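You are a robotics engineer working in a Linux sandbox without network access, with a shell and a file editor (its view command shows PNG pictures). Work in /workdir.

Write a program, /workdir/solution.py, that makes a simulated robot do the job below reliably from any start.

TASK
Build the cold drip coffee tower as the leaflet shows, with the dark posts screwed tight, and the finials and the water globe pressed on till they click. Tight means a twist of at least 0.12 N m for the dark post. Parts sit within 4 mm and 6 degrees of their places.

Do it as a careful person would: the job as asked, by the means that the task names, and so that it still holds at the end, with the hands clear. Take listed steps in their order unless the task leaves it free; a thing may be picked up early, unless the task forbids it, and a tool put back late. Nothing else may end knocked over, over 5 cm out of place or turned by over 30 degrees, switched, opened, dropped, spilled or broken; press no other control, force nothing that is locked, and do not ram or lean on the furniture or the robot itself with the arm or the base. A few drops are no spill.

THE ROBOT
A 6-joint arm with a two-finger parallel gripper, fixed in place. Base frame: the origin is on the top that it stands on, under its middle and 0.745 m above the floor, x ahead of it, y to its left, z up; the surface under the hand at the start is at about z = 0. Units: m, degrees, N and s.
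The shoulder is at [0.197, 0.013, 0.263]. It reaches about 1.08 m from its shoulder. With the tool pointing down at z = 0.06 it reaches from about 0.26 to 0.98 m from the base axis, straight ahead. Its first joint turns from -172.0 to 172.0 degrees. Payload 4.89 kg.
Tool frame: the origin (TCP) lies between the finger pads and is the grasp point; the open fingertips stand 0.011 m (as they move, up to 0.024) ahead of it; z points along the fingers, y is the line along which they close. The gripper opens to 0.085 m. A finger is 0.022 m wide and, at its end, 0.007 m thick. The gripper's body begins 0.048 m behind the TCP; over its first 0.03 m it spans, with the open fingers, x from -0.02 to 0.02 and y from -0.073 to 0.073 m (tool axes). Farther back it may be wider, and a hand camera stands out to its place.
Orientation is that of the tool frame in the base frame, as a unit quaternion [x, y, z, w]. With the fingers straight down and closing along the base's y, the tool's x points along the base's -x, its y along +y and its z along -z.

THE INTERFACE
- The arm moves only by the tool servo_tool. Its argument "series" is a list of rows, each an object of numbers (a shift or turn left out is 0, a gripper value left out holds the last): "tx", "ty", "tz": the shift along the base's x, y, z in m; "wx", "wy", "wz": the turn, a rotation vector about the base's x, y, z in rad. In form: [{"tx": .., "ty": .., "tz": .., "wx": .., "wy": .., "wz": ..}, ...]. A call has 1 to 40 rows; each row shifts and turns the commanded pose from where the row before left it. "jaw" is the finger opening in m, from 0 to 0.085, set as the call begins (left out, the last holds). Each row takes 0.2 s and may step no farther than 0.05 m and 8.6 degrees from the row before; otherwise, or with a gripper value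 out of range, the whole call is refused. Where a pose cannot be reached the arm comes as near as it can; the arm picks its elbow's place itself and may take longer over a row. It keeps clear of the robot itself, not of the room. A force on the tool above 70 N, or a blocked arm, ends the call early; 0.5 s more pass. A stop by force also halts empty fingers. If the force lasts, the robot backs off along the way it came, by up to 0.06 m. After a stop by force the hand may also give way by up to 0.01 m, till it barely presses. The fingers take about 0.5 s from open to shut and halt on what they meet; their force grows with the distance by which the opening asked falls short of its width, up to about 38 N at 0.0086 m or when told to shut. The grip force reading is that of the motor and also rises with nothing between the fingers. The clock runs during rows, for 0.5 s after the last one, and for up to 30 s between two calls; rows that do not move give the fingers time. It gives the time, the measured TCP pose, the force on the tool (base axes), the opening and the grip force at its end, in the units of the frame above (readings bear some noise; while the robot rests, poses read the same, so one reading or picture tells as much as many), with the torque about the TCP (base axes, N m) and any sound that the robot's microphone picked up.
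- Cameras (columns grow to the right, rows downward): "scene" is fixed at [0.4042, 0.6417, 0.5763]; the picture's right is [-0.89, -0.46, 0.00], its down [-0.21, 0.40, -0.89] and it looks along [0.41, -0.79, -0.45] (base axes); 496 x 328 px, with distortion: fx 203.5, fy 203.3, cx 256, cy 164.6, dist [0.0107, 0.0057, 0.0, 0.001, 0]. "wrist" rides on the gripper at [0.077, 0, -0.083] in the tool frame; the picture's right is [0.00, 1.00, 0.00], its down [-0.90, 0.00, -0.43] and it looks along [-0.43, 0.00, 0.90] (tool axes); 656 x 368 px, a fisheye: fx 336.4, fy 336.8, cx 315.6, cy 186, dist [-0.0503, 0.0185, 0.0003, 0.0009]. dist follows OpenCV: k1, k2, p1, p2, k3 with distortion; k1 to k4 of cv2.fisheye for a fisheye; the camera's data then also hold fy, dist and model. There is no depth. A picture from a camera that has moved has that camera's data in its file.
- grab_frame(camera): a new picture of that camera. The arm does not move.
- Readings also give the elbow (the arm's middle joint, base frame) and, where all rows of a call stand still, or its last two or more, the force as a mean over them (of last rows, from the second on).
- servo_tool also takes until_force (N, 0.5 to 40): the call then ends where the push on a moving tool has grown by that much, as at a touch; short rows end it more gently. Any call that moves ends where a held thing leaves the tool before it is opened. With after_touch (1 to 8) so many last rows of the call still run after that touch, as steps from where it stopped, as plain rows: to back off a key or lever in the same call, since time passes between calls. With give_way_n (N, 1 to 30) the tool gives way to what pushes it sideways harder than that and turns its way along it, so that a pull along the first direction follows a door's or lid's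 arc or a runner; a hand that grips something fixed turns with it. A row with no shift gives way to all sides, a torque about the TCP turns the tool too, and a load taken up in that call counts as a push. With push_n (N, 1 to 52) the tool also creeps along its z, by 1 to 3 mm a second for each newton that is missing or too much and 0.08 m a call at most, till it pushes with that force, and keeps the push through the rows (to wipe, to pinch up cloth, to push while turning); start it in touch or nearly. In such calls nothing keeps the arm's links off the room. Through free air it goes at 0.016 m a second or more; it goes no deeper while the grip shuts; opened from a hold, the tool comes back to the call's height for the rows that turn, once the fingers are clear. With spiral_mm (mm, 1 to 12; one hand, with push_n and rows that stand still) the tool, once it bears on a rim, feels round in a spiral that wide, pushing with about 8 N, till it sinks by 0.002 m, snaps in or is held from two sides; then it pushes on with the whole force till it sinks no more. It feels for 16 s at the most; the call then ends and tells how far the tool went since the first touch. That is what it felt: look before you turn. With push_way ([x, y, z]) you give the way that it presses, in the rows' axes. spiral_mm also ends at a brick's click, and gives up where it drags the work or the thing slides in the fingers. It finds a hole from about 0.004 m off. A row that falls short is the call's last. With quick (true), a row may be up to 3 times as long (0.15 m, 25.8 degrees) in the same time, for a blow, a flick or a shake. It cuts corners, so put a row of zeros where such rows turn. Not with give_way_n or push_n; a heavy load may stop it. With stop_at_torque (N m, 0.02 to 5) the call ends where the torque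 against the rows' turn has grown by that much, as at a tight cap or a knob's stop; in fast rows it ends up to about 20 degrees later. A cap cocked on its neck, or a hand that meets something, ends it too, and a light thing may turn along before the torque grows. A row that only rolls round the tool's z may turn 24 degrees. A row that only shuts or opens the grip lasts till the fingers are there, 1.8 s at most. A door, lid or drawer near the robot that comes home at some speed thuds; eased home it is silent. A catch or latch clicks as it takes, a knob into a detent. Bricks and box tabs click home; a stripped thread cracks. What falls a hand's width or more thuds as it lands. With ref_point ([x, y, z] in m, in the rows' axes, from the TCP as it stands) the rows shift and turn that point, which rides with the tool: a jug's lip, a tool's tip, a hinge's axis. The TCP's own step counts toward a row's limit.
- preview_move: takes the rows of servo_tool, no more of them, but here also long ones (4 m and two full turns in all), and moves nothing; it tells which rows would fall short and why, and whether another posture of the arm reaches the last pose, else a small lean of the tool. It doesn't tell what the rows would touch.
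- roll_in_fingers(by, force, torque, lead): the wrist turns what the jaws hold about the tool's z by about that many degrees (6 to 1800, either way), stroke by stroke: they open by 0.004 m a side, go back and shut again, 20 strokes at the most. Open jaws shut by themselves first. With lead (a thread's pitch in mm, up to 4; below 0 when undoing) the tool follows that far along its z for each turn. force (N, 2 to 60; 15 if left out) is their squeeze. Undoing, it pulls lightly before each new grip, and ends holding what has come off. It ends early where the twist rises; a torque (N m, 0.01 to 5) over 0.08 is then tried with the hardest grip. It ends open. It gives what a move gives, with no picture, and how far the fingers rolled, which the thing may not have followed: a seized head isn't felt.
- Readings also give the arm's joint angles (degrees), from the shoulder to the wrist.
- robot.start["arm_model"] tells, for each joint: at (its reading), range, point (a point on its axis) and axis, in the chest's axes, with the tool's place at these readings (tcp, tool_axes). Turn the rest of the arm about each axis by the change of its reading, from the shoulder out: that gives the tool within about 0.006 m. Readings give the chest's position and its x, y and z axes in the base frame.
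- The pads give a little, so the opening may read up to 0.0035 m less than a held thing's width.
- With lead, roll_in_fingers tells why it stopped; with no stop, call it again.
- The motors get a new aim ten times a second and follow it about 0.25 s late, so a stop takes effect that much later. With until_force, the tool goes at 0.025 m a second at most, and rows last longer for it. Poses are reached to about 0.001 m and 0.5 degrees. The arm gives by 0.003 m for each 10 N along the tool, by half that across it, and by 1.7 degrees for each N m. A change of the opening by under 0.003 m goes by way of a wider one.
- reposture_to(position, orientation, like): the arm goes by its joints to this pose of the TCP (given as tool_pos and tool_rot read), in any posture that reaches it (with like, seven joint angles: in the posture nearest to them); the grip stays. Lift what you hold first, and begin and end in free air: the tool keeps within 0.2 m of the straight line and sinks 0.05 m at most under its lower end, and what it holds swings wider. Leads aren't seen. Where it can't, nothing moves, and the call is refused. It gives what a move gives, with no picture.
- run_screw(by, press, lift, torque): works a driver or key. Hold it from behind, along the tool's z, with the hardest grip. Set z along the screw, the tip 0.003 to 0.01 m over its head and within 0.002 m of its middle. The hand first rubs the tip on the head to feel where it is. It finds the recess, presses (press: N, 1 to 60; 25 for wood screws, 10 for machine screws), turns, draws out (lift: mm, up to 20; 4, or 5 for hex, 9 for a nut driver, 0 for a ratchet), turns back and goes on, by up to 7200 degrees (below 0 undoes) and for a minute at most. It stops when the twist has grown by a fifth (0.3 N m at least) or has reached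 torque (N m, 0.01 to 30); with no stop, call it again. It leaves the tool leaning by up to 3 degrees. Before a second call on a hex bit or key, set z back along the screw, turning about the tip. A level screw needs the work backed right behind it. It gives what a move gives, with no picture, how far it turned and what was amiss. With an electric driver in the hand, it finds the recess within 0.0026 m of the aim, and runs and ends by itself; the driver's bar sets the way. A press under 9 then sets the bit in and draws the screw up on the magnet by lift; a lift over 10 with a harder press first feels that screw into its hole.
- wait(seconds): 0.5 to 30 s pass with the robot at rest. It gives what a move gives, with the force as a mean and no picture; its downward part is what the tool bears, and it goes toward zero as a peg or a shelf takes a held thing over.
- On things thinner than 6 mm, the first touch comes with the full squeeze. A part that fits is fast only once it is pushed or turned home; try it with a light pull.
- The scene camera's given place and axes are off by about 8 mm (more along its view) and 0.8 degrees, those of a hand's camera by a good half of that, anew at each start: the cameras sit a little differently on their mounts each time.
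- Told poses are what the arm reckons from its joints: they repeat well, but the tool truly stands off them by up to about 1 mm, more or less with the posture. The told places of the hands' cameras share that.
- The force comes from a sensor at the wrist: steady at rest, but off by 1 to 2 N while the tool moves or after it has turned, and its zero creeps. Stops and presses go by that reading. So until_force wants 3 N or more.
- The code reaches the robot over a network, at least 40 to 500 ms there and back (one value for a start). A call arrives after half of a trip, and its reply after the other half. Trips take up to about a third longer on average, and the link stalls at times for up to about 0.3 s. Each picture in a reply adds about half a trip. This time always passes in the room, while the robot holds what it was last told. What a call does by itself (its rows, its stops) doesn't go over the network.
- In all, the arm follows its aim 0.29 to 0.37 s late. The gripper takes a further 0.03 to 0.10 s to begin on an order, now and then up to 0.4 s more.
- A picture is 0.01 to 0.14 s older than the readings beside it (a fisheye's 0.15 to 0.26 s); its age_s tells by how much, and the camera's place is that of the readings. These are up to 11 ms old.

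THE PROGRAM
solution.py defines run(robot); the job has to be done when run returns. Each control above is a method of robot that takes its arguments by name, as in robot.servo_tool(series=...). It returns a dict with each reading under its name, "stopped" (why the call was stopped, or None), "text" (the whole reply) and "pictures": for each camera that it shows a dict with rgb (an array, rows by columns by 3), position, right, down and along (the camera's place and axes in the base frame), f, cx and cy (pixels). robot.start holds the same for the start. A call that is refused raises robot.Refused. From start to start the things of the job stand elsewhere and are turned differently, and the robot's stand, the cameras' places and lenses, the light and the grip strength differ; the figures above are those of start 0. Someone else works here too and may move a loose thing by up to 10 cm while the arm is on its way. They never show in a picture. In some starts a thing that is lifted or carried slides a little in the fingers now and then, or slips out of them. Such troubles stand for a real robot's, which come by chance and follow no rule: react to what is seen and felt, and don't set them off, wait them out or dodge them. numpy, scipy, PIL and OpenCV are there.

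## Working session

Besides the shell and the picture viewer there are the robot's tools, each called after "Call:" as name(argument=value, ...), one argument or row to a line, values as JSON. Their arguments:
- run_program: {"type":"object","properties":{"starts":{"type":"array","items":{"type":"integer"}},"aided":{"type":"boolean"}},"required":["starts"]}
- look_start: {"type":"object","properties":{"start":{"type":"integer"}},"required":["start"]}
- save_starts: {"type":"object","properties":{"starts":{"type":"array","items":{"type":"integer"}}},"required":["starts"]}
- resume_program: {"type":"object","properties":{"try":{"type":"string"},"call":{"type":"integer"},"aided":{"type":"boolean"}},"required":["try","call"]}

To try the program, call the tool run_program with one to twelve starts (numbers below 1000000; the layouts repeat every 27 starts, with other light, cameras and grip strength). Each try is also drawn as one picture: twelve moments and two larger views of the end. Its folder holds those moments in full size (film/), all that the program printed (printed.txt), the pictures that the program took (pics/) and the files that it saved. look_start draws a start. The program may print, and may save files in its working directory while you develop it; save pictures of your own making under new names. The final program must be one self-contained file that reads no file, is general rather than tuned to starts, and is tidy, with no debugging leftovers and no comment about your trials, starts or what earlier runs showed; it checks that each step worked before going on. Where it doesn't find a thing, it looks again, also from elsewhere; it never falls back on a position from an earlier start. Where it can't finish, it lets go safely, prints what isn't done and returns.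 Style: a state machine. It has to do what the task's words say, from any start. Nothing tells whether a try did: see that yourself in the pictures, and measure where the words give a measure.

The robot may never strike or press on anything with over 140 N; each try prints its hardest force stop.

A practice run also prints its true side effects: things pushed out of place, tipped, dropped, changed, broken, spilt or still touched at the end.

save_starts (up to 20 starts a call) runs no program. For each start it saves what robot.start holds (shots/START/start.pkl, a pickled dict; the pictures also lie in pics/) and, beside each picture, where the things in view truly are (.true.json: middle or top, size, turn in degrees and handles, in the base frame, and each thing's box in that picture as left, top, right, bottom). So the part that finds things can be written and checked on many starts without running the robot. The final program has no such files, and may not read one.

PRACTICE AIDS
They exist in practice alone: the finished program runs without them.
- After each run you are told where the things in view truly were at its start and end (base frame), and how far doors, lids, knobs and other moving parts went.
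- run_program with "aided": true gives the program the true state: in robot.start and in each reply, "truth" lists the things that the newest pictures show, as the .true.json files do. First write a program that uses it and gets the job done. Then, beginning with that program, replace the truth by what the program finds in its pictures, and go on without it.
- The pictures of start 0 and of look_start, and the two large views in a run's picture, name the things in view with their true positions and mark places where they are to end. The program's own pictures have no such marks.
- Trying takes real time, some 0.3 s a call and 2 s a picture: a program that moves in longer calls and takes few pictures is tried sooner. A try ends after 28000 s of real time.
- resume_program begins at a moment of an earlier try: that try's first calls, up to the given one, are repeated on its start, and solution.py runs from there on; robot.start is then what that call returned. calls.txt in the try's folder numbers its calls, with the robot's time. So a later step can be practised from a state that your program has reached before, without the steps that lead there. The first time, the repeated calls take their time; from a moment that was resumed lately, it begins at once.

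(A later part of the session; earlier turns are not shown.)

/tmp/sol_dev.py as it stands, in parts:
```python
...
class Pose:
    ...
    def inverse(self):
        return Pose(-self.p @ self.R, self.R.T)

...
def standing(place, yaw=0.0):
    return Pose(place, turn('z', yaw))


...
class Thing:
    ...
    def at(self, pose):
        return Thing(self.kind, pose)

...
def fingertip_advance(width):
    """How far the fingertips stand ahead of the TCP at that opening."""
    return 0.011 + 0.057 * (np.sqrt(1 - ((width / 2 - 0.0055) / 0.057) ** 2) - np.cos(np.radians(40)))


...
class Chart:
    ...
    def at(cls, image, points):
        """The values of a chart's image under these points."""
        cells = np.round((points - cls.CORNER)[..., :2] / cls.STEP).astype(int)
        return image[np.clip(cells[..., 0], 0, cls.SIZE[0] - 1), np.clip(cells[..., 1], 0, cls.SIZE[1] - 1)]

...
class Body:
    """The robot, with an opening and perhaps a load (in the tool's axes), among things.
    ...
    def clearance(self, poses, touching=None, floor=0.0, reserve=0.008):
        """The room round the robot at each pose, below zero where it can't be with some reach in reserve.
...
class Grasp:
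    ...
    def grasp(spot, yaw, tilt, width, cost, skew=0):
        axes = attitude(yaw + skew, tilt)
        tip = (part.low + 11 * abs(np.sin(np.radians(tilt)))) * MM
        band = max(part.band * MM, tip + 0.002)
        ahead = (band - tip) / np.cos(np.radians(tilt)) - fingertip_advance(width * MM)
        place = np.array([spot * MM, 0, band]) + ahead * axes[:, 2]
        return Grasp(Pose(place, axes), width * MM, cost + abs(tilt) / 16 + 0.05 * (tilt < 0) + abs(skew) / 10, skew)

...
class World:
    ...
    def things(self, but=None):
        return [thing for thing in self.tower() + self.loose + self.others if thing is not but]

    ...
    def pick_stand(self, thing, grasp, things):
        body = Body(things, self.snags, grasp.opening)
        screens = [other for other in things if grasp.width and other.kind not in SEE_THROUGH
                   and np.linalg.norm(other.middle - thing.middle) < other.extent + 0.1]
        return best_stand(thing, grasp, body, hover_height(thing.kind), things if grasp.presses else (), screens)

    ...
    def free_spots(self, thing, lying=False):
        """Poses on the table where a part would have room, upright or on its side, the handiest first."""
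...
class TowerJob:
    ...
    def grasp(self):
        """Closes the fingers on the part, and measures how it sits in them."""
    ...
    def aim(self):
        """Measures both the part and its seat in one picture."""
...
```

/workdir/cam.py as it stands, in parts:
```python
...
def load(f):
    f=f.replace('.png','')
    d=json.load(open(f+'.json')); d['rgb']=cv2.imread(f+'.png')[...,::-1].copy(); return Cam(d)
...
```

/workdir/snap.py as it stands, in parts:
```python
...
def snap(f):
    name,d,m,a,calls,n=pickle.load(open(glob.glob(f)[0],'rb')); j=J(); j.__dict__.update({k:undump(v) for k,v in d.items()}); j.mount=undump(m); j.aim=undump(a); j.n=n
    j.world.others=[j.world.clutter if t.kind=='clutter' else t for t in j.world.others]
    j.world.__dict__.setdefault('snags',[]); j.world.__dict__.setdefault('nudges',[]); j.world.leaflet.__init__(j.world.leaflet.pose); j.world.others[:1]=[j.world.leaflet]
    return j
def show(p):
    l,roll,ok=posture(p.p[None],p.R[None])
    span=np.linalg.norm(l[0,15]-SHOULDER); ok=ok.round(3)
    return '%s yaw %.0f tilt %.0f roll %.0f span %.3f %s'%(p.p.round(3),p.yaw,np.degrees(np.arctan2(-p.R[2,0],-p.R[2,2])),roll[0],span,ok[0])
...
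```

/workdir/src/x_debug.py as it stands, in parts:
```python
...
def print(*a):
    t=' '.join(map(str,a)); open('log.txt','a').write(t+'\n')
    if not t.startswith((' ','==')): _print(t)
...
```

Call:
run_program(
  starts=[168,162,172,173,174,175,176,177,178,179,180,181],
)

```text
start 168: the program ran to its end; ended at 1060 s after 504 calls; force stops 0; side effects: none; picture: runs/038_start168/film.png
truly, at the start (base frame, m): tower base middle [0.596, -0.202, 0.018], turned 48.0 degrees; pale post middle [0.75, -0.445, 0.082], turned 135.0 degrees; pale post middle [0.707, -0.403, 0.082], turned 135.0 degrees; pale post middle [0.665, -0.361, 0.082], turned 135.0 degrees; coffee carafe middle [0.409, -0.067, 0.041], turned 115.0 degrees; wide ring plate middle [0.853, -0.176, 0.005], turned 29.0 degrees; grounds glass middle [0.653, -0.036, 0.035], turned -47.0 degrees; ceramic filter middle [0.625, 0.068, 0.025], turned 73.0 degrees; drip dish middle [0.502, 0.038, 0.009], turned 165.0 degrees; valve plate middle [0.952, -0.338, 0.005], turned 59.0 degrees; drip valve middle [0.799, -0.314, 0.026], turned -132.0 degrees; globe lid middle [0.41, 0.212, 0.016], turned 149.0 degrees; dark post middle [0.792, -0.403, 0.079], turned 135.0 degrees; brass finial middle [0.472, 0.11, 0.013], turned 150.0 degrees; dark post middle [0.75, -0.361, 0.079], turned 135.0 degrees; brass finial middle [0.444, 0.139, 0.013], turned -145.0 degrees
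truly, at the end (base frame, m): tower base middle [0.597, -0.201, 0.018], turned 49.0 degrees; pale post middle [0.584, -0.263, 0.188], turned 73.0 degrees; pale post middle [0.549, -0.158, 0.188], turned 132.0 degrees; pale post middle [0.658, -0.18, 0.188], turned -167.0 degrees; coffee carafe middle [0.597, -0.2, 0.065], turned 163.0 degrees; wide ring plate middle [0.584, -0.19, 0.121], turned 49.0 degrees; grounds glass middle [0.597, -0.2, 0.153], turned -59.0 degrees; ceramic filter middle [0.597, -0.199, 0.155], turned 51.0 degrees; drip dish middle [0.597, -0.2, 0.19], turned 144.0 degrees; valve plate middle [0.585, -0.19, 0.235], turned 48.0 degrees; drip valve middle [0.596, -0.2, 0.236], turned 147.0 degrees; globe lid middle [0.596, -0.199, 0.338], turned 107.0 degrees; dark post middle [0.584, -0.264, 0.083], turned -123.0 degrees; brass finial middle [0.584, -0.263, 0.253], turned 117.0 degrees; dark post middle [0.548, -0.159, 0.083], turned 104.0 degrees; brass finial middle [0.549, -0.158, 0.253], turned -140.0 degrees
The tower is built.
real time 1073 cpu 39 calls 504 MB 391

start 162: the program ran to its end; ended at 1423 s after 699 calls; force stops 1, the hardest at 70 N; side effects: none; picture: runs/038_start162/film.png
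truly, at the start (base frame, m): tower base middle [0.637, -0.17, 0.018], turned 131.0 degrees; pale post middle [0.784, -0.477, 0.082], turned 132.0 degrees; pale post middle [0.744, -0.433, 0.082], turned 132.0 degrees; pale post middle [0.704, -0.388, 0.082], turned 132.0 degrees; coffee carafe middle [0.469, -0.108, 0.041], turned 132.0 degrees; wide ring plate middle [0.853, -0.229, 0.005], turned -147.0 degrees; grounds glass middle [0.482, 0.256, 0.035], turned 124.0 degrees; ceramic filter middle [0.606, 0.015, 0.025], turned -88.0 degrees; drip dish middle [0.505, 0.025, 0.009], turned 139.0 degrees; valve plate middle [1.033, -0.357, 0.005], turned 57.0 degrees; drip valve middle [0.9, -0.423, 0.026], turned -46.0 degrees; globe lid middle [0.481, 0.133, 0.016], turned 115.0 degrees; dark post middle [0.829, -0.437, 0.079], turned 132.0 degrees; brass finial middle [0.61, 0.096, 0.013], turned 144.0 degrees; dark post middle [0.788, -0.392, 0.079], turned 132.0 degrees; brass finial middle [0.704, 0.063, 0.013], turned -138.0 degrees
truly, at the end (base frame, m): tower base middle [0.636, -0.169, 0.018], turned 130.0 degrees; pale post middle [0.696, -0.19, 0.188], turned 151.0 degrees; pale post middle [0.587, -0.211, 0.188], turned -148.0 degrees; pale post middle [0.625, -0.106, 0.188], turned 92.0 degrees; coffee carafe middle [0.637, -0.169, 0.065], turned 142.0 degrees; wide ring plate middle [0.652, -0.174, 0.121], turned -109.0 degrees; grounds glass middle [0.637, -0.169, 0.153], turned -10.0 degrees; ceramic filter middle [0.637, -0.168, 0.155], turned -108.0 degrees; drip dish middle [0.637, -0.169, 0.19], turned 165.0 degrees; valve plate middle [0.624, -0.179, 0.235], turned 131.0 degrees; drip valve middle [0.636, -0.168, 0.236], turned -126.0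 degrees; globe lid middle [0.636, -0.168, 0.338], turned 59.0 degrees; dark post middle [0.697, -0.191, 0.083], turned 89.0 degrees; brass finial middle [0.625, -0.106, 0.253], turned 89.0 degrees; dark post middle [0.588, -0.21, 0.083], turned 93.0 degrees; brass finial middle [0.587, -0.21, 0.253], turned -166.0 degrees
CARRY: the glass is not in the fingers
CARRY: the finial is not in the fingers
CARRY: the globe is not in the fingers
APPROACH: the lid is not seen as it was
The tower is built.
real time 1416 cpu 93 calls 699 MB 406

start 172: the program ran to its end; ended at 1195 s after 498 calls; force stops 0; side effects: none; picture: runs/038_start172/film.png
truly, at the start (base frame, m): tower base middle [0.609, -0.119, 0.018], turned 136.0 degrees; pale post middle [0.772, -0.467, 0.082], turned 129.0 degrees; pale post middle [0.735, -0.42, 0.082], turned 129.0 degrees; pale post middle [0.697, -0.373, 0.082], turned 129.0 degrees; coffee carafe middle [0.45, -0.036, 0.041], turned 45.0 degrees; wide ring plate middle [0.834, -0.151, 0.005], turned -48.0 degrees; grounds glass middle [0.464, 0.177, 0.035], turned -17.0 degrees; ceramic filter middle [0.615, 0.083, 0.025], turned 68.0 degrees; drip dish middle [0.532, 0.12, 0.009], turned 146.0 degrees; valve plate middle [1.005, -0.3, 0.005], turned -64.0 degrees; drip valve middle [0.705, -0.034, 0.026], turned 138.0 degrees; globe lid middle [0.356, 0.134, 0.016], turned 166.0 degrees; dark post middle [0.819, -0.43, 0.079], turned 129.0 degrees; brass finial middle [0.482, 0.307, 0.013], turned 134.0 degrees; dark post middle [0.781, -0.383, 0.079], turned 129.0 degrees; brass finial middle [0.35, 0.231, 0.013], turned -70.0 degrees
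truly, at the end (base frame, m): tower base middle [0.607, -0.119, 0.018], turned 134.0 degrees; pale post middle [0.561, -0.164, 0.188], turned -147.0 degrees; pale post middle [0.59, -0.057, 0.188], turned 94.0 degrees; coffee carafe middle [0.606, -0.118, 0.065], turned -3.0 degrees; wide ring plate middle [0.602, -0.104, 0.121], turned 14.0 degrees; grounds glass middle [0.605, -0.119, 0.153], turned -62.0 degrees; ceramic filter middle [0.605, -0.119, 0.155], turned 54.0 degrees; drip dish middle [0.604, -0.118, 0.19], turned 120.0 degrees; valve plate middle [0.594, -0.13, 0.235], turned 134.0 degrees; drip valve middle [0.605, -0.119, 0.236], turned -175.0 degrees; globe lid middle [0.604, -0.119, 0.338], turned 141.0 degrees; brass finial middle [0.59, -0.057, 0.253], turned 81.0 degrees; dark post middle [0.561, -0.164, 0.083], turned 108.0 degrees; brass finial middle [0.561, -0.164, 0.253], turned 124.0 degrees; dark post middle [0.591, -0.057, 0.083], turned 117.0 degrees; brass finial middle [0.668, -0.136, 0.253], turned -81.0 degrees
The tower is built.
real time 1167 cpu 40 calls 498 MB 390

start 173: the program ran to its end; ended at 564 s after 291 calls; force stops 0; side effects: none; picture: runs/038_start173/film.png
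truly, at the start (base frame, m): tower base middle [0.675, -0.177, 0.018], turned 134.0 degrees; pale post middle [0.795, -0.468, 0.082], turned 120.0 degrees; pale post middle [0.765, -0.416, 0.082], turned 120.0 degrees; pale post middle [0.735, -0.364, 0.082], turned 120.0 degrees; coffee carafe middle [0.369, -0.035, 0.041], turned 69.0 degrees; wide ring plate middle [0.869, -0.248, 0.005], turned -47.0 degrees; grounds glass middle [0.711, -0.012, 0.035], turned -48.0 degrees; ceramic filter middle [0.532, -0.227, 0.025], turned 65.0 degrees; drip dish middle [0.617, 0.042, 0.009], turned -44.0 degrees; valve plate middle [1.033, -0.342, 0.005], turned 12.0 degrees; drip valve middle [0.502, -0.107, 0.026], turned -116.0 degrees; globe lid middle [0.552, 0.143, 0.016], turned 70.0 degrees; dark post middle [0.847, -0.438, 0.079], turned 120.0 degrees; brass finial middle [0.606, -0.035, 0.013], turned -42.0 degrees; dark post middle [0.817, -0.386, 0.079], turned 120.0 degrees; brass finial middle [0.466, 0.138, 0.013], turned -63.0 degrees
truly, at the end (base frame, m): tower base middle [0.675, -0.177, 0.018], turned 134.0 degrees; pale post middle [0.795, -0.468, 0.082], turned 120.0 degrees; pale post middle [0.765, -0.416, 0.082], turned 120.0 degrees; pale post middle [0.735, -0.364, 0.082], turned 120.0 degrees; coffee carafe middle [0.369, -0.035, 0.041], turned 69.0 degrees; wide ring plate middle [0.869, -0.248, 0.005], turned -46.0 degrees; grounds glass middle [0.711, -0.012, 0.035], turned -48.0 degrees; ceramic filter middle [0.532, -0.227, 0.025], turned 65.0 degrees; drip dish middle [0.617, 0.042, 0.009], turned -44.0 degrees; valve plate middle [0.82, -0.236, 0.015], turned -27.0 degrees; drip valve middle [0.502, -0.107, 0.026], turned -116.0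 degrees; globe lid middle [0.552, 0.143, 0.016], turned 70.0 degrees; dark post middle [0.847, -0.438, 0.079], turned 120.0 degrees; brass finial middle [0.606, -0.035, 0.013], turned -42.0 degrees; dark post middle [0.817, -0.386, 0.079], turned 120.0 degrees; brass finial middle [0.466, 0.138, 0.013], turned -63.0 degrees
APPROACH: the valve plate is not seen as it was
SET_DOWN: something is in the way of the valve plate
RECOVER: a move was stopped: it fell short
There is no room to put the valve plate where it was to go
PARK: there is no room for the valve plate on the table
There is no room to put the valve plate where it was to go
PARK: there is no room for the valve plate on the table
There is no room to put the valve plate where it was to go
PARK: there is no room for the valve plate on the table
There is no room to put the valve plate where it was to go
PARK: there is no room for the valve plate on the table
There is no room to put the valve plate where it was to go
PARK: there is no room for the valve plate on the table
There is no room to put the valve plate where it was to go
PARK: there is no room for the valve plate on the table
There is no room to put the valve plate where it was to go
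PARK: there is no room for the valve plate on the table
There is no room to put the valve plate where it was to go
PARK: there is no room for the valve plate on the table
There is no room to put the valve plate where it was to go
PARK: there is no room for the valve plate on the table
There is no room to put the valve plate where it was to go
PARK: there is no room for the valve plate on the table
There is no room to put the valve plate where it was to go
PARK: there is no room for the valve plate on the table
There is no room to put the valve plate where it was to go
PARK: there is no room for the valve plate on the table
There is no room to put the valve plate where it was to go
PARK: there is no room for the valve plate on the table
PARK: there is no room for the valve plate on the table
PARK: there is no room for the valve plate on the table
PARK: there is no room for the valve plate on the table
PARK: there is no room for the valve plate on the table
PARK: there is no room for the valve plate on the table
Not done: dark post, dark post, dark post, carafe, ring plate, glass, filter, dish, pale post, pale post, pale post, valve plate, finial, finial, finial, valve, globe, lid
real time 709 cpu 54 calls 291 MB 397

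start 174: the program ran to its end; ended at 1213 s after 547 calls; force stops 0; side effects: none; picture: runs/038_start174/film.png
truly, at the start (base frame, m): tower base middle [0.573, -0.202, 0.018], turned 136.0 degrees; pale post middle [0.675, -0.519, 0.082], turned 132.0 degrees; pale post middle [0.635, -0.474, 0.082], turned 132.0 degrees; pale post middle [0.595, -0.429, 0.082], turned 132.0 degrees; coffee carafe middle [0.399, -0.129, 0.041], turned -145.0 degrees; wide ring plate middle [0.755, -0.332, 0.005], turned -46.0 degrees; grounds glass middle [0.492, -0.042, 0.035], turned 53.0 degrees; ceramic filter middle [0.575, 0.013, 0.025], turned -112.0 degrees; drip dish middle [0.634, -0.053, 0.009], turned -144.0 degrees; valve plate middle [0.872, -0.421, 0.005], turned 45.0 degrees; drip valve middle [0.919, -0.308, 0.026], turned -169.0 degrees; globe lid middle [0.487, 0.063, 0.016], turned 56.0 degrees; dark post middle [0.72, -0.479, 0.079], turned 132.0 degrees; brass finial middle [0.452, 0.175, 0.013], turned 43.0 degrees; dark post middle [0.68, -0.434, 0.079], turned 132.0 degrees; brass finial middle [0.308, -0.097, 0.013], turned 99.0 degrees
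truly, at the end (base frame, m): tower base middle [0.572, -0.202, 0.018], turned 136.0 degrees; pale post middle [0.634, -0.218, 0.188], turned 167.0 degrees; pale post middle [0.527, -0.248, 0.188], turned 137.0 degrees; pale post middle [0.554, -0.141, 0.188], turned 107.0 degrees; coffee carafe middle [0.572, -0.203, 0.065], turned -119.0 degrees; wide ring plate middle [0.567, -0.187, 0.121], turned 16.0 degrees; grounds glass middle [0.571, -0.203, 0.153], turned 38.0 degrees; ceramic filter middle [0.571, -0.203, 0.155], turned -135.0 degrees; drip dish middle [0.571, -0.204, 0.19], turned -117.0 degrees; valve plate middle [0.567, -0.187, 0.235], turned 16.0 degrees; drip valve middle [0.571, -0.202, 0.236], turned 147.0 degrees; globe lid middle [0.571, -0.203, 0.338], turned 32.0 degrees; dark post middle [0.634, -0.218, 0.083], turned -122.0 degrees; brass finial middle [0.554, -0.141, 0.253], turned -4.0 degrees; dark post middle [0.528, -0.248, 0.083], turned 95.0 degrees; brass finial middle [0.634, -0.218, 0.253], turned 129.0 degrees
GRASP: the fingers did not close on the finial as they should
The tower is built.
real time 1224 cpu 49 calls 547 MB 452

start 175: the program ran to its end; ended at 1136 s after 515 calls; force stops 0; side effects: none; picture: runs/038_start175/film.png
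truly, at the start (base frame, m): tower base middle [0.676, -0.179, 0.018], turned 130.0 degrees; pale post middle [0.808, -0.426, 0.082], turned 130.0 degrees; pale post middle [0.769, -0.38, 0.082], turned 130.0 degrees; pale post middle [0.731, -0.334, 0.082], turned 130.0 degrees; coffee carafe middle [0.617, -0.021, 0.041], turned -41.0 degrees; wide ring plate middle [0.895, -0.234, 0.005], turned -54.0 degrees; grounds glass middle [0.373, -0.082, 0.035], turned 68.0 degrees; ceramic filter middle [0.47, 0.201, 0.025], turned 43.0 degrees; drip dish middle [0.709, 0.014, 0.009], turned 45.0 degrees; valve plate middle [1.019, -0.356, 0.005], turned 26.0 degrees; drip valve middle [0.651, 0.107, 0.026], turned 135.0 degrees; globe lid middle [0.396, 0.032, 0.016], turned -57.0 degrees; dark post middle [0.854, -0.387, 0.079], turned 130.0 degrees; brass finial middle [0.382, 0.123, 0.013], turned 135.0 degrees; dark post middle [0.815, -0.342, 0.079], turned 130.0 degrees; brass finial middle [0.437, 0.079, 0.013], turned 114.0 degrees
truly, at the end (base frame, m): tower base middle [0.676, -0.18, 0.018], turned 131.0 degrees; pale post middle [0.737, -0.201, 0.188], turned 151.0 degrees; pale post middle [0.628, -0.222, 0.188], turned -150.0 degrees; pale post middle [0.665, -0.117, 0.188], turned 90.0 degrees; coffee carafe middle [0.678, -0.18, 0.065], turned -40.0 degrees; wide ring plate middle [0.692, -0.185, 0.121], turned -109.0 degrees; grounds glass middle [0.678, -0.179, 0.153], turned 79.0 degrees; ceramic filter middle [0.678, -0.179, 0.155], turned 3.0 degrees; drip dish middle [0.678, -0.179, 0.19], turned 26.0 degrees; valve plate middle [0.693, -0.185, 0.235], turned -109.0 degrees; drip valve middle [0.677, -0.18, 0.236], turned 115.0 degrees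; globe lid middle [0.678, -0.18, 0.338], turned -67.0 degrees; dark post middle [0.737, -0.201, 0.083], turned 81.0 degrees; brass finial middle [0.628, -0.222, 0.253], turned 84.0 degrees; dark post middle [0.628, -0.222, 0.083], turned 102.0 degrees; brass finial middle [0.737, -0.201, 0.253], turned 38.0 degrees
The tower is built.
real time 1144 cpu 39 calls 515 MB 388

start 176: the program ran to its end; ended at 1374 s after 572 calls; force stops 0; side effects: none; picture: runs/038_start176/film.png
truly, at the start (base frame, m): tower base middle [0.635, -0.181, 0.018], turned 116.0 degrees; pale post middle [0.803, -0.503, 0.082], turned 130.0 degrees; pale post middle [0.764, -0.457, 0.082], turned 130.0 degrees; pale post middle [0.726, -0.411, 0.082], turned 130.0 degrees; coffee carafe middle [0.49, -0.041, 0.041], turned 39.0 degrees; wide ring plate middle [0.893, -0.2, 0.005], turned 56.0 degrees; grounds glass middle [0.396, -0.076, 0.035], turned 60.0 degrees; ceramic filter middle [0.617, 0.113, 0.025], turned 99.0 degrees; drip dish middle [0.559, 0.026, 0.009], turned 72.0 degrees; valve plate middle [1.022, -0.339, 0.005], turned -152.0 degrees; drip valve middle [0.814, -0.298, 0.026], turned 0.0 degrees; globe lid middle [0.453, 0.089, 0.016], turned 32.0 degrees; dark post middle [0.849, -0.464, 0.079], turned 130.0 degrees; dark post middle [0.81, -0.419, 0.079], turned 130.0 degrees; brass finial middle [0.32, 0.112, 0.013], turned -8.0 degrees; dark post middle [0.772, -0.373, 0.079], turned 130.0 degrees
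truly, at the end (base frame, m): tower base middle [0.635, -0.181, 0.018], turned 117.0 degrees; pale post middle [0.577, -0.21, 0.188], turned -164.0 degrees; pale post middle [0.639, -0.117, 0.188], turned 76.0 degrees; coffee carafe middle [0.635, -0.181, 0.065], turned 26.0 degrees; wide ring plate middle [0.636, -0.164, 0.121], turned -3.0 degrees; grounds glass middle [0.636, -0.18, 0.153], turned 68.0 degrees; ceramic filter middle [0.637, -0.18, 0.155], turned 65.0 degrees; drip dish middle [0.636, -0.18, 0.19], turned 47.0 degrees; valve plate middle [0.648, -0.19, 0.235], turned -123.0 degrees; drip valve middle [0.634, -0.182, 0.236], turned -3.0 degrees; globe lid middle [0.635, -0.182, 0.338], turned 9.0 degrees; brass finial middle [0.688, -0.216, 0.253], turned -19.0 degrees; dark post middle [0.578, -0.209, 0.083], turned 103.0 degrees; brass finial middle [0.577, -0.21, 0.253], turned -45.0 degrees; dark post middle [0.639, -0.117, 0.083], turned 108.0 degrees; brass finial middle [0.639, -0.117, 0.253], turned -137.0 degrees
APPROACH: the finial is not seen as it was
The tower is built.
real time 1285 cpu 51 calls 572 MB 403

start 177: the program ran to its end; ended at 1194 s after 543 calls; force stops 0; side effects: none; picture: runs/038_start177/film.png
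truly, at the start (base frame, m): tower base middle [0.675, -0.173, 0.018], turned 135.0 degrees; pale post middle [0.785, -0.481, 0.082], turned 135.0 degrees; pale post middle [0.743, -0.438, 0.082], turned 135.0 degrees; pale post middle [0.7, -0.396, 0.082], turned 135.0 degrees; coffee carafe middle [0.478, -0.134, 0.041], turned 138.0 degrees; wide ring plate middle [0.865, -0.233, 0.005], turned 141.0 degrees; grounds glass middle [0.569, 0.043, 0.035], turned 121.0 degrees; ceramic filter middle [0.754, -0.013, 0.025], turned -160.0 degrees; drip dish middle [0.545, -0.065, 0.009], turned -86.0 degrees; valve plate middle [0.964, -0.358, 0.005], turned -128.0 degrees; drip valve middle [0.677, 0.105, 0.026], turned 102.0 degrees; globe lid middle [0.446, 0.065, 0.016], turned -16.0 degrees; dark post middle [0.827, -0.438, 0.079], turned 135.0 degrees; brass finial middle [0.451, 0.181, 0.013], turned 127.0 degrees; dark post middle [0.785, -0.396, 0.079], turned 135.0 degrees; brass finial middle [0.505, 0.23, 0.013], turned -89.0 degrees
truly, at the end (base frame, m): tower base middle [0.674, -0.173, 0.018], turned 135.0 degrees; pale post middle [0.736, -0.19, 0.188], turned 159.0 degrees; pale post middle [0.629, -0.219, 0.188], turned -143.0 degrees; pale post middle [0.658, -0.112, 0.188], turned 88.0 degrees; coffee carafe middle [0.674, -0.175, 0.065], turned 163.0 degrees; wide ring plate middle [0.69, -0.178, 0.121], turned -105.0 degrees; grounds glass middle [0.674, -0.174, 0.153], turned 106.0 degrees; ceramic filter middle [0.674, -0.175, 0.155], turned -177.0 degrees; drip dish middle [0.673, -0.175, 0.19], turned -91.0 degrees; valve plate middle [0.663, -0.186, 0.235], turned 135.0 degrees; drip valve middle [0.674, -0.175, 0.236], turned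 87.0 degrees; globe lid middle [0.673, -0.175, 0.338], turned -33.0 degrees; dark post middle [0.736, -0.19, 0.083], turned -110.0 degrees; brass finial middle [0.658, -0.112, 0.253], turned 84.0 degrees; dark post middle [0.629, -0.218, 0.083], turned 99.0 degrees; brass finial middle [0.629, -0.219, 0.253], turned -140.0 degrees
CARRY: the ring plate is not in the fingers
The tower is built.
real time 1213 cpu 44 calls 543 MB 390

start 178: the program ran to its end; ended at 1115 s after 521 calls; force stops 0; side effects: none; picture: runs/038_start178/film.png
truly, at the start (base frame, m): tower base middle [0.565, -0.132, 0.018], turned 137.0 degrees; pale post middle [0.698, -0.385, 0.082], turned 139.0 degrees; pale post middle [0.652, -0.346, 0.082], turned 139.0 degrees; pale post middle [0.607, -0.307, 0.082], turned 139.0 degrees; coffee carafe middle [0.459, 0.04, 0.041], turned 129.0 degrees; wide ring plate middle [0.794, -0.232, 0.005], turned 50.0 degrees; grounds glass middle [0.472, 0.265, 0.035], turned 9.0 degrees; ceramic filter middle [0.553, 0.078, 0.025], turned -102.0 degrees; drip dish middle [0.431, 0.176, 0.009], turned 35.0 degrees; valve plate middle [0.967, -0.285, 0.005], turned 146.0 degrees; drip valve middle [0.779, -0.059, 0.026], turned 160.0 degrees; globe lid middle [0.61, 0.143, 0.016], turned 128.0 degrees; dark post middle [0.737, -0.339, 0.079], turned 139.0 degrees; brass finial middle [0.241, 0.115, 0.013], turned -1.0 degrees; dark post middle [0.691, -0.3, 0.079], turned 139.0 degrees; brass finial middle [0.362, 0.114, 0.013], turned 32.0 degrees
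truly, at the end (base frame, m): tower base middle [0.563, -0.131, 0.018], turned 135.0 degrees; pale post middle [0.624, -0.147, 0.188], turned 165.0 degrees; pale post middle [0.517, -0.176, 0.188], turned -136.0 degrees; pale post middle [0.546, -0.069, 0.188], turned 105.0 degrees; coffee carafe middle [0.563, -0.13, 0.065], turned 65.0 degrees; wide ring plate middle [0.558, -0.115, 0.121], turned 15.0 degrees; grounds glass middle [0.562, -0.13, 0.153], turned -35.0 degrees; ceramic filter middle [0.562, -0.13, 0.155], turned -118.0 degrees; drip dish middle [0.561, -0.13, 0.19], turned -2.0 degrees; valve plate middle [0.578, -0.135, 0.235], turned -105.0 degrees; drip valve middle [0.561, -0.13, 0.236], turned 165.0 degrees; globe lid middle [0.56, -0.13, 0.338], turned 104.0 degrees; dark post middle [0.625, -0.147, 0.083], turned -115.0 degrees; brass finial middle [0.624, -0.147, 0.253], turned -56.0 degrees; dark post middle [0.518, -0.176, 0.083], turned 95.0 degrees; brass finial middle [0.546, -0.069, 0.253], turned -3.0 degrees
APPROACH: the valve plate is not seen as it was
The tower is built.
real time 1078 cpu 46 calls 521 MB 397

start 179: the program ran to its end; ended at 1317 s after 702 calls; force stops 0; side effects: none; picture: runs/038_start179/film.png
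truly, at the start (base frame, m): tower base middle [0.651, -0.201, 0.018], turned -53.0 degrees; pale post middle [0.773, -0.455, 0.082], turned 138.0 degrees; pale post middle [0.728, -0.414, 0.082], turned 138.0 degrees; pale post middle [0.684, -0.374, 0.082], turned 138.0 degrees; coffee carafe middle [0.534, -0.084, 0.041], turned -159.0 degrees; wide ring plate middle [0.869, -0.267, 0.005], turned -121.0 degrees; grounds glass middle [0.601, 0.056, 0.035], turned 171.0 degrees; ceramic filter middle [0.698, 0.003, 0.025], turned 179.0 degrees; drip dish middle [0.478, 0.008, 0.009], turned 61.0 degrees; valve plate middle [1.011, -0.384, 0.005], turned -128.0 degrees; drip valve middle [0.913, -0.083, 0.026], turned 5.0 degrees; globe lid middle [0.366, 0.043, 0.016], turned -89.0 degrees; dark post middle [0.813, -0.41, 0.079], turned 138.0 degrees; brass finial middle [0.601, 0.148, 0.013], turned 80.0 degrees; dark post middle [0.769, -0.37, 0.079], turned 138.0 degrees; dark post middle [0.724, -0.329, 0.079], turned 138.0 degrees
truly, at the end (base frame, m): tower base middle [0.651, -0.202, 0.018], turned -54.0 degrees; pale post middle [0.593, -0.176, 0.188], turned 154.0 degrees; pale post middle [0.703, -0.164, 0.188], turned -146.0 degrees; coffee carafe middle [0.652, -0.203, 0.065], turned 145.0 degrees; wide ring plate middle [0.654, -0.218, 0.121], turned -174.0 degrees; grounds glass middle [0.652, -0.203, 0.153], turned 147.0 degrees; ceramic filter middle [0.653, -0.203, 0.155], turned 155.0 degrees; drip dish middle [0.653, -0.204, 0.19], turned 46.0 degrees; valve plate middle [0.653, -0.219, 0.235], turned -174.0 degrees; drip valve middle [0.652, -0.203, 0.236], turned -10.0 degrees; globe lid middle [0.652, -0.203, 0.338], turned -82.0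 degrees; brass finial middle [0.593, -0.176, 0.253], turned 38.0 degrees; dark post middle [0.592, -0.176, 0.083], turned -166.0 degrees; brass finial middle [0.659, -0.265, 0.253], turned -145.0 degrees; dark post middle [0.703, -0.164, 0.083], turned -157.0 degrees; brass finial middle [0.703, -0.164, 0.253], turned 126.0 degrees
CARRY: the lid is not in the fingers
The tower is built.
real time 1354 cpu 53 calls 702 MB 455

start 180: the program ran to its end; ended at 1165 s after 495 calls; force stops 0; side effects: none; picture: runs/038_start180/film.png
truly, at the start (base frame, m): tower base middle [0.678, -0.156, 0.018], turned 130.0 degrees; pale post middle [0.787, -0.419, 0.082], turned 133.0 degrees; pale post middle [0.746, -0.375, 0.082], turned 133.0 degrees; pale post middle [0.705, -0.331, 0.082], turned 133.0 degrees; coffee carafe middle [0.482, -0.094, 0.041], turned 46.0 degrees; wide ring plate middle [0.902, -0.234, 0.005], turned -64.0 degrees; grounds glass middle [0.623, 0.103, 0.035], turned 114.0 degrees; ceramic filter middle [0.527, 0.13, 0.025], turned -135.0 degrees; drip dish middle [0.569, -0.036, 0.009], turned -28.0 degrees; valve plate middle [0.898, -0.489, 0.005], turned 142.0 degrees; drip valve middle [0.572, 0.165, 0.026], turned 119.0 degrees; globe lid middle [0.297, -0.116, 0.016], turned 133.0 degrees; dark post middle [0.831, -0.378, 0.079], turned 133.0 degrees; brass finial middle [0.555, 0.075, 0.013], turned -116.0 degrees; dark post middle [0.79, -0.334, 0.079], turned 133.0 degrees; brass finial middle [0.535, -0.189, 0.013], turned -117.0 degrees
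truly, at the end (base frame, m): tower base middle [0.677, -0.156, 0.018], turned 129.0 degrees; pale post middle [0.737, -0.179, 0.188], turned 151.0 degrees; pale post middle [0.628, -0.196, 0.188], turned -150.0 degrees; pale post middle [0.668, -0.092, 0.188], turned 90.0 degrees; coffee carafe middle [0.678, -0.156, 0.065], turned 54.0 degrees; wide ring plate middle [0.693, -0.162, 0.121], turned -111.0 degrees; grounds glass middle [0.678, -0.156, 0.153], turned 82.0 degrees; ceramic filter middle [0.679, -0.156, 0.155], turned 163.0 degrees; drip dish middle [0.679, -0.156, 0.19], turned -39.0 degrees; valve plate middle [0.665, -0.166, 0.235], turned 129.0 degrees; drip valve middle [0.678, -0.155, 0.236], turned 101.0 degrees; globe lid middle [0.678, -0.155, 0.338], turned 151.0 degrees; dark post middle [0.737, -0.179, 0.083], turned 88.0 degrees; brass finial middle [0.668, -0.092, 0.253], turned -88.0 degrees; dark post middle [0.628, -0.196, 0.083], turned 102.0 degrees; brass finial middle [0.737, -0.179, 0.253], turned -106.0 degrees
The tower is built.
real time 1169 cpu 41 calls 495 MB 361

start 181: the program ran to its end; ended at 1647 s after 682 calls; force stops 0; side effects: none; picture: runs/038_start181/film.png
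truly, at the start (base frame, m): tower base middle [0.675, -0.173, 0.018], turned 135.0 degrees; pale post middle [0.771, -0.453, 0.082], turned 129.0 degrees; pale post middle [0.733, -0.407, 0.082], turned 129.0 degrees; pale post middle [0.695, -0.36, 0.082], turned 129.0 degrees; coffee carafe middle [0.52, -0.1, 0.041], turned 115.0 degrees; wide ring plate middle [0.84, -0.259, 0.005], turned -50.0 degrees; grounds glass middle [0.619, -0.033, 0.035], turned 72.0 degrees; ceramic filter middle [0.478, 0.005, 0.025], turned -150.0 degrees; drip dish middle [0.351, -0.068, 0.009], turned -8.0 degrees; valve plate middle [0.994, -0.389, 0.005], turned -120.0 degrees; drip valve middle [1.026, -0.246, 0.026], turned -169.0 degrees; globe lid middle [0.497, 0.151, 0.016], turned -91.0 degrees; dark post middle [0.818, -0.415, 0.079], turned 129.0 degrees; brass finial middle [0.629, 0.135, 0.013], turned -28.0 degrees; dark post middle [0.779, -0.369, 0.079], turned 129.0 degrees; brass finial middle [0.652, 0.039, 0.013], turned 179.0 degrees
truly, at the end (base frame, m): tower base middle [0.674, -0.173, 0.018], turned 134.0 degrees; pale post middle [0.735, -0.191, 0.188], turned 154.0 degrees; pale post middle [0.627, -0.217, 0.188], turned -147.0 degrees; pale post middle [0.658, -0.111, 0.188], turned 92.0 degrees; coffee carafe middle [0.673, -0.173, 0.065], turned 129.0 degrees; wide ring plate middle [0.689, -0.178, 0.121], turned -106.0 degrees; grounds glass middle [0.672, -0.173, 0.153], turned 88.0 degrees; ceramic filter middle [0.672, -0.173, 0.155], turned -156.0 degrees; drip dish middle [0.672, -0.173, 0.19], turned 6.0 degrees; valve plate middle [0.688, -0.178, 0.235], turned -106.0 degrees; drip valve middle [0.672, -0.173, 0.236], turned -153.0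 degrees; globe lid middle [0.671, -0.174, 0.338], turned -117.0 degrees; dark post middle [0.735, -0.191, 0.083], turned 89.0 degrees; brass finial middle [0.735, -0.191, 0.253], turned 138.0 degrees; dark post middle [0.627, -0.217, 0.083], turned 97.0 degrees; brass finial middle [0.658, -0.111, 0.253], turned 174.0 degrees
CHECK: the valve is not seen as it was
CARRY: the glass is not in the fingers
CARRY: the finial is not in the fingers
The tower is built.
real time 1576 cpu 93 calls 682 MB 404
```

```bash
cd /workdir; head -48 runs/038_start173/log.txt | cut -c1-220; echo; grep -n -B6 -A3 -i -E "^   !.*(70|force)" runs/038_start162/log.txt | grep -v snap | cut -c1-240 | head -40; ls runs/038_start173 | head -60 | tr '\n' ' '
```

```text
   SURVEY call 0 t 0
    fit v1 base x2 dof3 score 0.82 n2942 d[-0.2 -0.3 0.0] r[0.0 0.0 -0.2] 
   found 18 of 18 [] [] mount [3.0 -2.2 4.6] [-0.4 0.2 0.3]
   INSPECT call 30 t 50.9
== step 0 valve plate [1.037 -0.358 0.000] tilt 36 skew 24 spot [0.495 0.235 0.000] lean 0  call 30 t 50.9
    fit v11 valve plate x1 dof3 score 0.03 n395 d[-1.0 3.9 0.0] r[0.0 0.0 2.0] 
    fit v11 valve plate x1 dof3 score 0.11 n395 d[-13.5 -7.6 0.0] r[0.0 0.0 3.8] 
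APPROACH: the valve plate is not seen as it was
   RECOVER call 35 t 76.5
   SURVEY call 36 t 79.2
    fit v12 base x2 dof3 score 0.82 n2942 d[-0.1 -0.1 0.0] r[0.0 0.0 -0.1] 
   found 18 of 18 [] [] mount [3.0 -2.2 4.6] [-0.4 0.2 0.3]
   INSPECT call 53 t 106.2
== step 0 valve plate [1.010 -0.309 0.000] tilt 30 skew 0 spot [0.495 0.235 0.000] lean 0  call 53 t 106.2
    fit v17 valve plate x1 dof3 score 0.86 n310 d[0.1 -0.4 0.0] r[0.0 0.0 0.0] 
    fit v17 valve plate x1 dof3 score 0.86 n310 d[0.1 -0.4 0.0] r[0.0 0.0 0.0] 
    feel 6 from [-0.4 0.9 38.1] to [-0.4 0.5 -0.0] F [0.5, -0.1, 0.3] w 0.0479
    fit v18 valve plate x1 dof3 score 0.88 n123 d[1.8 -1.0 0.0] r[0.0 0.0 0.1] 
    gripped 0.0258 32.6 load [-50.9 0.5 61.3]
    SLID v19 match 0.14 -> 0.75 [9.2 -0.0 9.6] lean 11.8 
    feel 4 from [1.3 0.3 27.8] to [1.1 0.4 27.8] F [0.1, -0.6, -0.3] w 0.0258
SET_DOWN: something is in the way of the valve plate
   RECOVER call 70 t 145.9
RECOVER: a move was stopped: it fell short
   RECOVER call 72 t 148.5
   SURVEY call 73 t 149.9
    fit v20 base x2 dof3 score 0.81 n2937 d[-0.0 -0.0 0.0] r[0.0 0.0 -0.2] 
   found 17 of 18 [] [] mount [3.0 -2.2 4.6] [-0.4 0.2 0.3]
There is no room to put the valve plate where it was to go
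PARK: there is no room for the valve plate on the table
   RECOVER call 89 t 179.2
   SURVEY call 90 t 183.5
    fit v25 base x2 dof3 score 0.83 n2938 d[-0.0 0.0 0.0] r[0.0 0.0 0.3] 
   found 17 of 18 [] [] mount [3.0 -2.2 4.6] [-0.4 0.2 0.3]
There is no room to put the valve plate where it was to go
PARK: there is no room for the valve plate on the table
   RECOVER call 105 t 208.1
   SURVEY call 106 t 212.5
    fit v30 base x2 dof3 score 0.81 n2937 d[0.2 -0.0 0.0] r[0.0 0.0 -0.2] 
   found 17 of 18 [] [] mount [3.0 -2.2 4.6] [-0.4 0.2 0.3]
There is no room to put the valve plate where it was to go
PARK: there is no room for the valve plate on the table
   RECOVER call 121 t 237.2
   SURVEY call 122 t 241.4
    fit v35 base x2 dof3 score 0.81 n2938 d[-0.0 0.1 0.0] r[0.0 0.0 -0.0] 
   found 17 of 18 [] [] mount [3.0 -2.2 4.6] [-0.4 0.2 0.3]
There is no room to put the valve plate where it was to go
PARK: there is no room for the valve plate on the table

198-    fit v79 finial x1 dof2 score 0.70 n26 d[-0.1 0.6 0.0] r[0.0 0.0 0.0] 
199-    gripped 0.0172 40.5 load [0.1 -0.0 25.6]
200-   AIM call 410 t 967.8
201-    held v80 match 0.70 -> 0.70 [0.0 0.0 0.0] lean 0.0 
202-    fit v80 base x12 dof3 score 0.78 n925 d[0.2 -0.1 0.0] r[0.0 0.0 0.1] 
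203-    fit v80 pale post x1 dof2 score 0.89 n128 d[-0.5 -0.0 0.0] r[0.0 0.0 0.0] 
205-    feel 5 from [-0.1 0.1 18.0] to [0.3 -0.1 5.1] F [-0.1, -0.5, -0.1] w 0.0172
206-    feel 18 from [0.3 -0.1 12.1] to [-0.1 0.4 11.2] F [0.4, -1.0, -1.1] w 0.0172
207-    fit v81 base x13 dof3 score 0.75 n996 d[-0.4 0.4 0.0] r[0.0 0.0 0.2] 
--
228-    fit v94 finial x1 dof2 score 0.48 n32 d[0.5 0.4 0.0] r[0.0 0.0 0.0] 
229-    gripped 0.0181 41.7 load [0.9 -0.2 27.4]
230-   AIM call 480 t 1079.9
231-    held v95 match 0.58 -> 0.58 [0.0 0.0 0.0] lean 0.0 
232-    fit v95 base x13 dof3 score 0.80 n1133 d[-0.2 0.3 0.0] r[0.0 0.0 -0.0] 
233-    fit v95 pale post x1 dof2 score 0.87 n136 d[-0.5 -0.1 0.0] r[0.0 0.0 0.0] 
235-    feel 5 from [0.3 -0.1 18.5] to [1.0 -0.5 5.1] F [0.7, -0.1, -0.1] w 0.0176
236-    feel 18 from [1.0 -0.5 12.1] to [0.6 -0.7 11.2] F [0.0, 0.3, -1.0] w 0.0176
237-    fit v96 base x14 dof3 score 0.81 n1134 d[-0.3 -0.1 0.0] r[0.0 0.0 0.2] 
--
253-    fit v102 finial x1 dof2 score 0.59 n30 d[0.0 0.8 0.0] r[0.0 0.0 0.0] 
254-    gripped 0.0181 40.5 load [0.0 -0.1 26.5]
255-   AIM call 532 t 1158.8
256-    held v103 match 0.62 -> 0.62 [0.0 0.0 0.0] lean 0.0 
257-    fit v103 base x14 dof3 score 0.85 n347 d[-0.3 -0.2 0.0] r[0.0 0.0 -0.1] 
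258-    fit v103 pale post x1 dof2 score 0.35 n22 d[0.2 -0.2 0.0] r[0.0 0.0 0.0] 
260-    feel 5 from [0.4 -0.2 18.6] to [1.0 -0.1 4.9] F [-0.2, -0.8, -0.4] w 0.0181
261-    feel 18 from [1.0 -0.1 11.9] to [1.1 -0.5 11.3] F [0.3, 0.1, -0.2] w 0.0181
262-    fit v104 base x15 dof3 score 0.84 n384 d[0.5 0.2 0.0] r[0.0 0.0 -0.0] 
--
275-    fit v108 base x16 dof3 score 0.74 n864 d[-0.3 0.3 0.0] r[0.0 0.0 -0.0] 
276-    fit v108 valve x1 dof3 score 0.70 n92 d[-0.3 0.0 0.1] r[0.0 0.0 0.0] 
277-== step 16 globe [0.378 0.038 0.000] tilt -0 skew 0   call 570 t 1214.2
278-    fit v109 globe x1 dof2 score 0.68 n325 d[0.5 -0.1 0.0] r[0.0 0.0 0.0] 
279-    fit v109 globe x1 dof2 score 0.68 n325 d[0.5 -0.1 0.0] r[0.0 0.0 0.0] 
280-    feel 6 from [-0.1 -0.4 38.1] to [0.4 -0.6 -0.3] F [0.1, -0.1, 0.3] w 0.0743
281:   ! servo_tool None stopped in row 1: the force on the tool passed its limit at 70 N (the readings are from after the stop); the commanded pose is now the measured one  [-1.0, -1.0, 0.0] 0.0496
282-    fit v110 globe x1 dof2 score 0.67 n203 d[0.7 0.4 0.0] r[0.0 0.0 0.0] 
283-    gripped 0.0496 40.9 load [-0.3 0.5 86.6]
284-   ! servo_tool None stopped in row 6: the held thing left the tool; the commanded pose is now the measured one  [0.0, -0.2, -0.5] 0.0
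calls.txt film film.png log.txt pics printed.txt s0000_SURVEY.pkl s0030_APPROACH.pkl s0030_CHOOSE.pkl s0030_INSPECT.pkl s0035_RECOVER.pkl s0036_SURVEY.pkl s0053_APPROACH.pkl s0053_CHOOSE.pkl s0053_INSPECT.pkl s0063_CARRY.pkl s0070_RECOVER.pkl s0072_RECOVER.pkl s0073_SURVEY.pkl s0089_CARRY.pkl s0089_RECOVER.pkl s0090_SURVEY.pkl s0105_CARRY.pkl s0105_RECOVER.pkl s0106_SURVEY.pkl s0121_CARRY.pkl s0121_RECOVER.pkl s0122_SURVEY.pkl s0137_CARRY.pkl s0137_RECOVER.pkl s0138_SURVEY.pkl s0153_CARRY.pkl s0153_RECOVER.pkl s0154_SURVEY.pkl s0169_CARRY.pkl s0169_RECOVER.pkl s0170_SURVEY.pkl s0185_CARRY.pkl s0185_RECOVER.pkl s0186_SURVEY.pkl s0201_CARRY.pkl s0201_RECOVER.pkl s0202_SURVEY.pkl s0217_CARRY.pkl s0217_RECOVER.pkl s0218_SURVEY.pkl s0233_CARRY.pkl s0233_RECOVER.pkl s0234_SURVEY.pkl s0249_CARRY.pkl s0249_RECOVER.pkl s0250_SURVEY.pkl s0265_CARRY.pkl s0265_RECOVER.pkl s0266_SURVEY.pkl s0281_CARRY.pkl s0281_RECOVER.pkl s0282_RECOVER.pkl s0283_RECOVER.pkl s0284_RECOVER.pkl 
```

```bash
cd /workdir; cat > t64.py <<'E'
from snap import *
for n in ('s0063_CARRY','s0070_RECOVER','s0072_RECOVER','s0089_CARRY'):
    j=snap(f'runs/038_start173/{n}.pkl'); w=j.world
    print(n,'aim',show(j.aim),'| stand',show(j.stand))
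    g=Grasp(j.load.pose.inverse(),j.transfer.grasp.width); print('   hand',g.hand.p.round(4),'tip',g.hand((0,0,fingertip_advance(.026))).round(4),'lean',g.hand.lean)
held=j.load.at(j.aim@j.load.pose); th=w.things(); t0=time.time()
sp=list(itertools.islice(w.free_spots(held,False),250)); print(len(sp),time.time()-t0)
ok=[i for i,s in enumerate(sp) if w.pick_stand(held.at(s),g,th)]; print(ok,[sp[i].p.round(2) for i in ok[:4]])
b=Body(th,w.snags,g.opening)
for s in sp[:3]:
    tools=[s@standing((0,0,0),a)@g.hand for a in (0,120,240)]
    print(s.p.round(2),b.clearance(tools,()),Body([],[],g.opening).clearance(tools,()),[show(t) for t in tools][0])
E
python t64.py; python vw.py runs/038_start173 18 19 >/dev/null 2>&1; echo done
```

```text
s0063_CARRY aim [ 0.991 -0.238  0.028] yaw -75 tilt 30 roll 55 span 0.804 0.011 | stand [ 0.991 -0.239  0.028] yaw -75 tilt 30 roll 55 span 0.804 0.011
   hand [0.0749 0.0002 0.0275] tip [0.0629 0.0002 0.0068] lean 149.8517443750982
s0070_RECOVER aim [0.435 0.185 0.028] yaw 40 tilt 41 roll -44 span 0.174 0.012 | stand [0.435 0.184 0.025] yaw 40 tilt 42 roll -44 span 0.175 0.013
   hand [0.0785 0.0001 0.0248] tip [0.0626 0.0002 0.0071] lean 138.0164569272749
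s0072_RECOVER aim [0.436 0.185 0.048] yaw 40 tilt 38 roll -43 span 0.168 0.006 | stand [0.435 0.184 0.025] yaw 40 tilt 42 roll -44 span 0.175 0.013
   hand [0.0785 0.0001 0.0248] tip [0.0626 0.0002 0.0071] lean 138.0164569272749
s0089_CARRY aim [ 0.799 -0.248  0.37 ] yaw -135 tilt -10 roll 104 span 0.734 0.07 | stand [0.435 0.184 0.025] yaw 40 tilt 42 roll -44 span 0.175 0.013
   hand [0.0785 0.0001 0.0248] tip [0.0626 0.0002 0.0071] lean 138.0164569272749
4 0.26244187355041504
[] []
[0.38 0.15 0.  ] [-0.10273115 -1.         -0.02991812] [-0.00273115 -1.         -0.00273115] [0.388 0.222 0.025] yaw -100 tilt 42 roll 141 span 0.420 0.033
[0.39 0.15 0.  ] [-0.00273115 -1.         -0.02141951] [-0.00273115 -1.         -0.00273115] [0.45  0.196 0.025] yaw -140 tilt 42 roll 163 span 0.503 0.011
[0.5  0.24 0.  ] [-0.05892445 -0.00273115 -0.00273115] [-0.00273115 -0.00273115 -0.00273115] [0.481 0.312 0.025] yaw -80 tilt 42 roll 125 span 0.508 0.049
done
```

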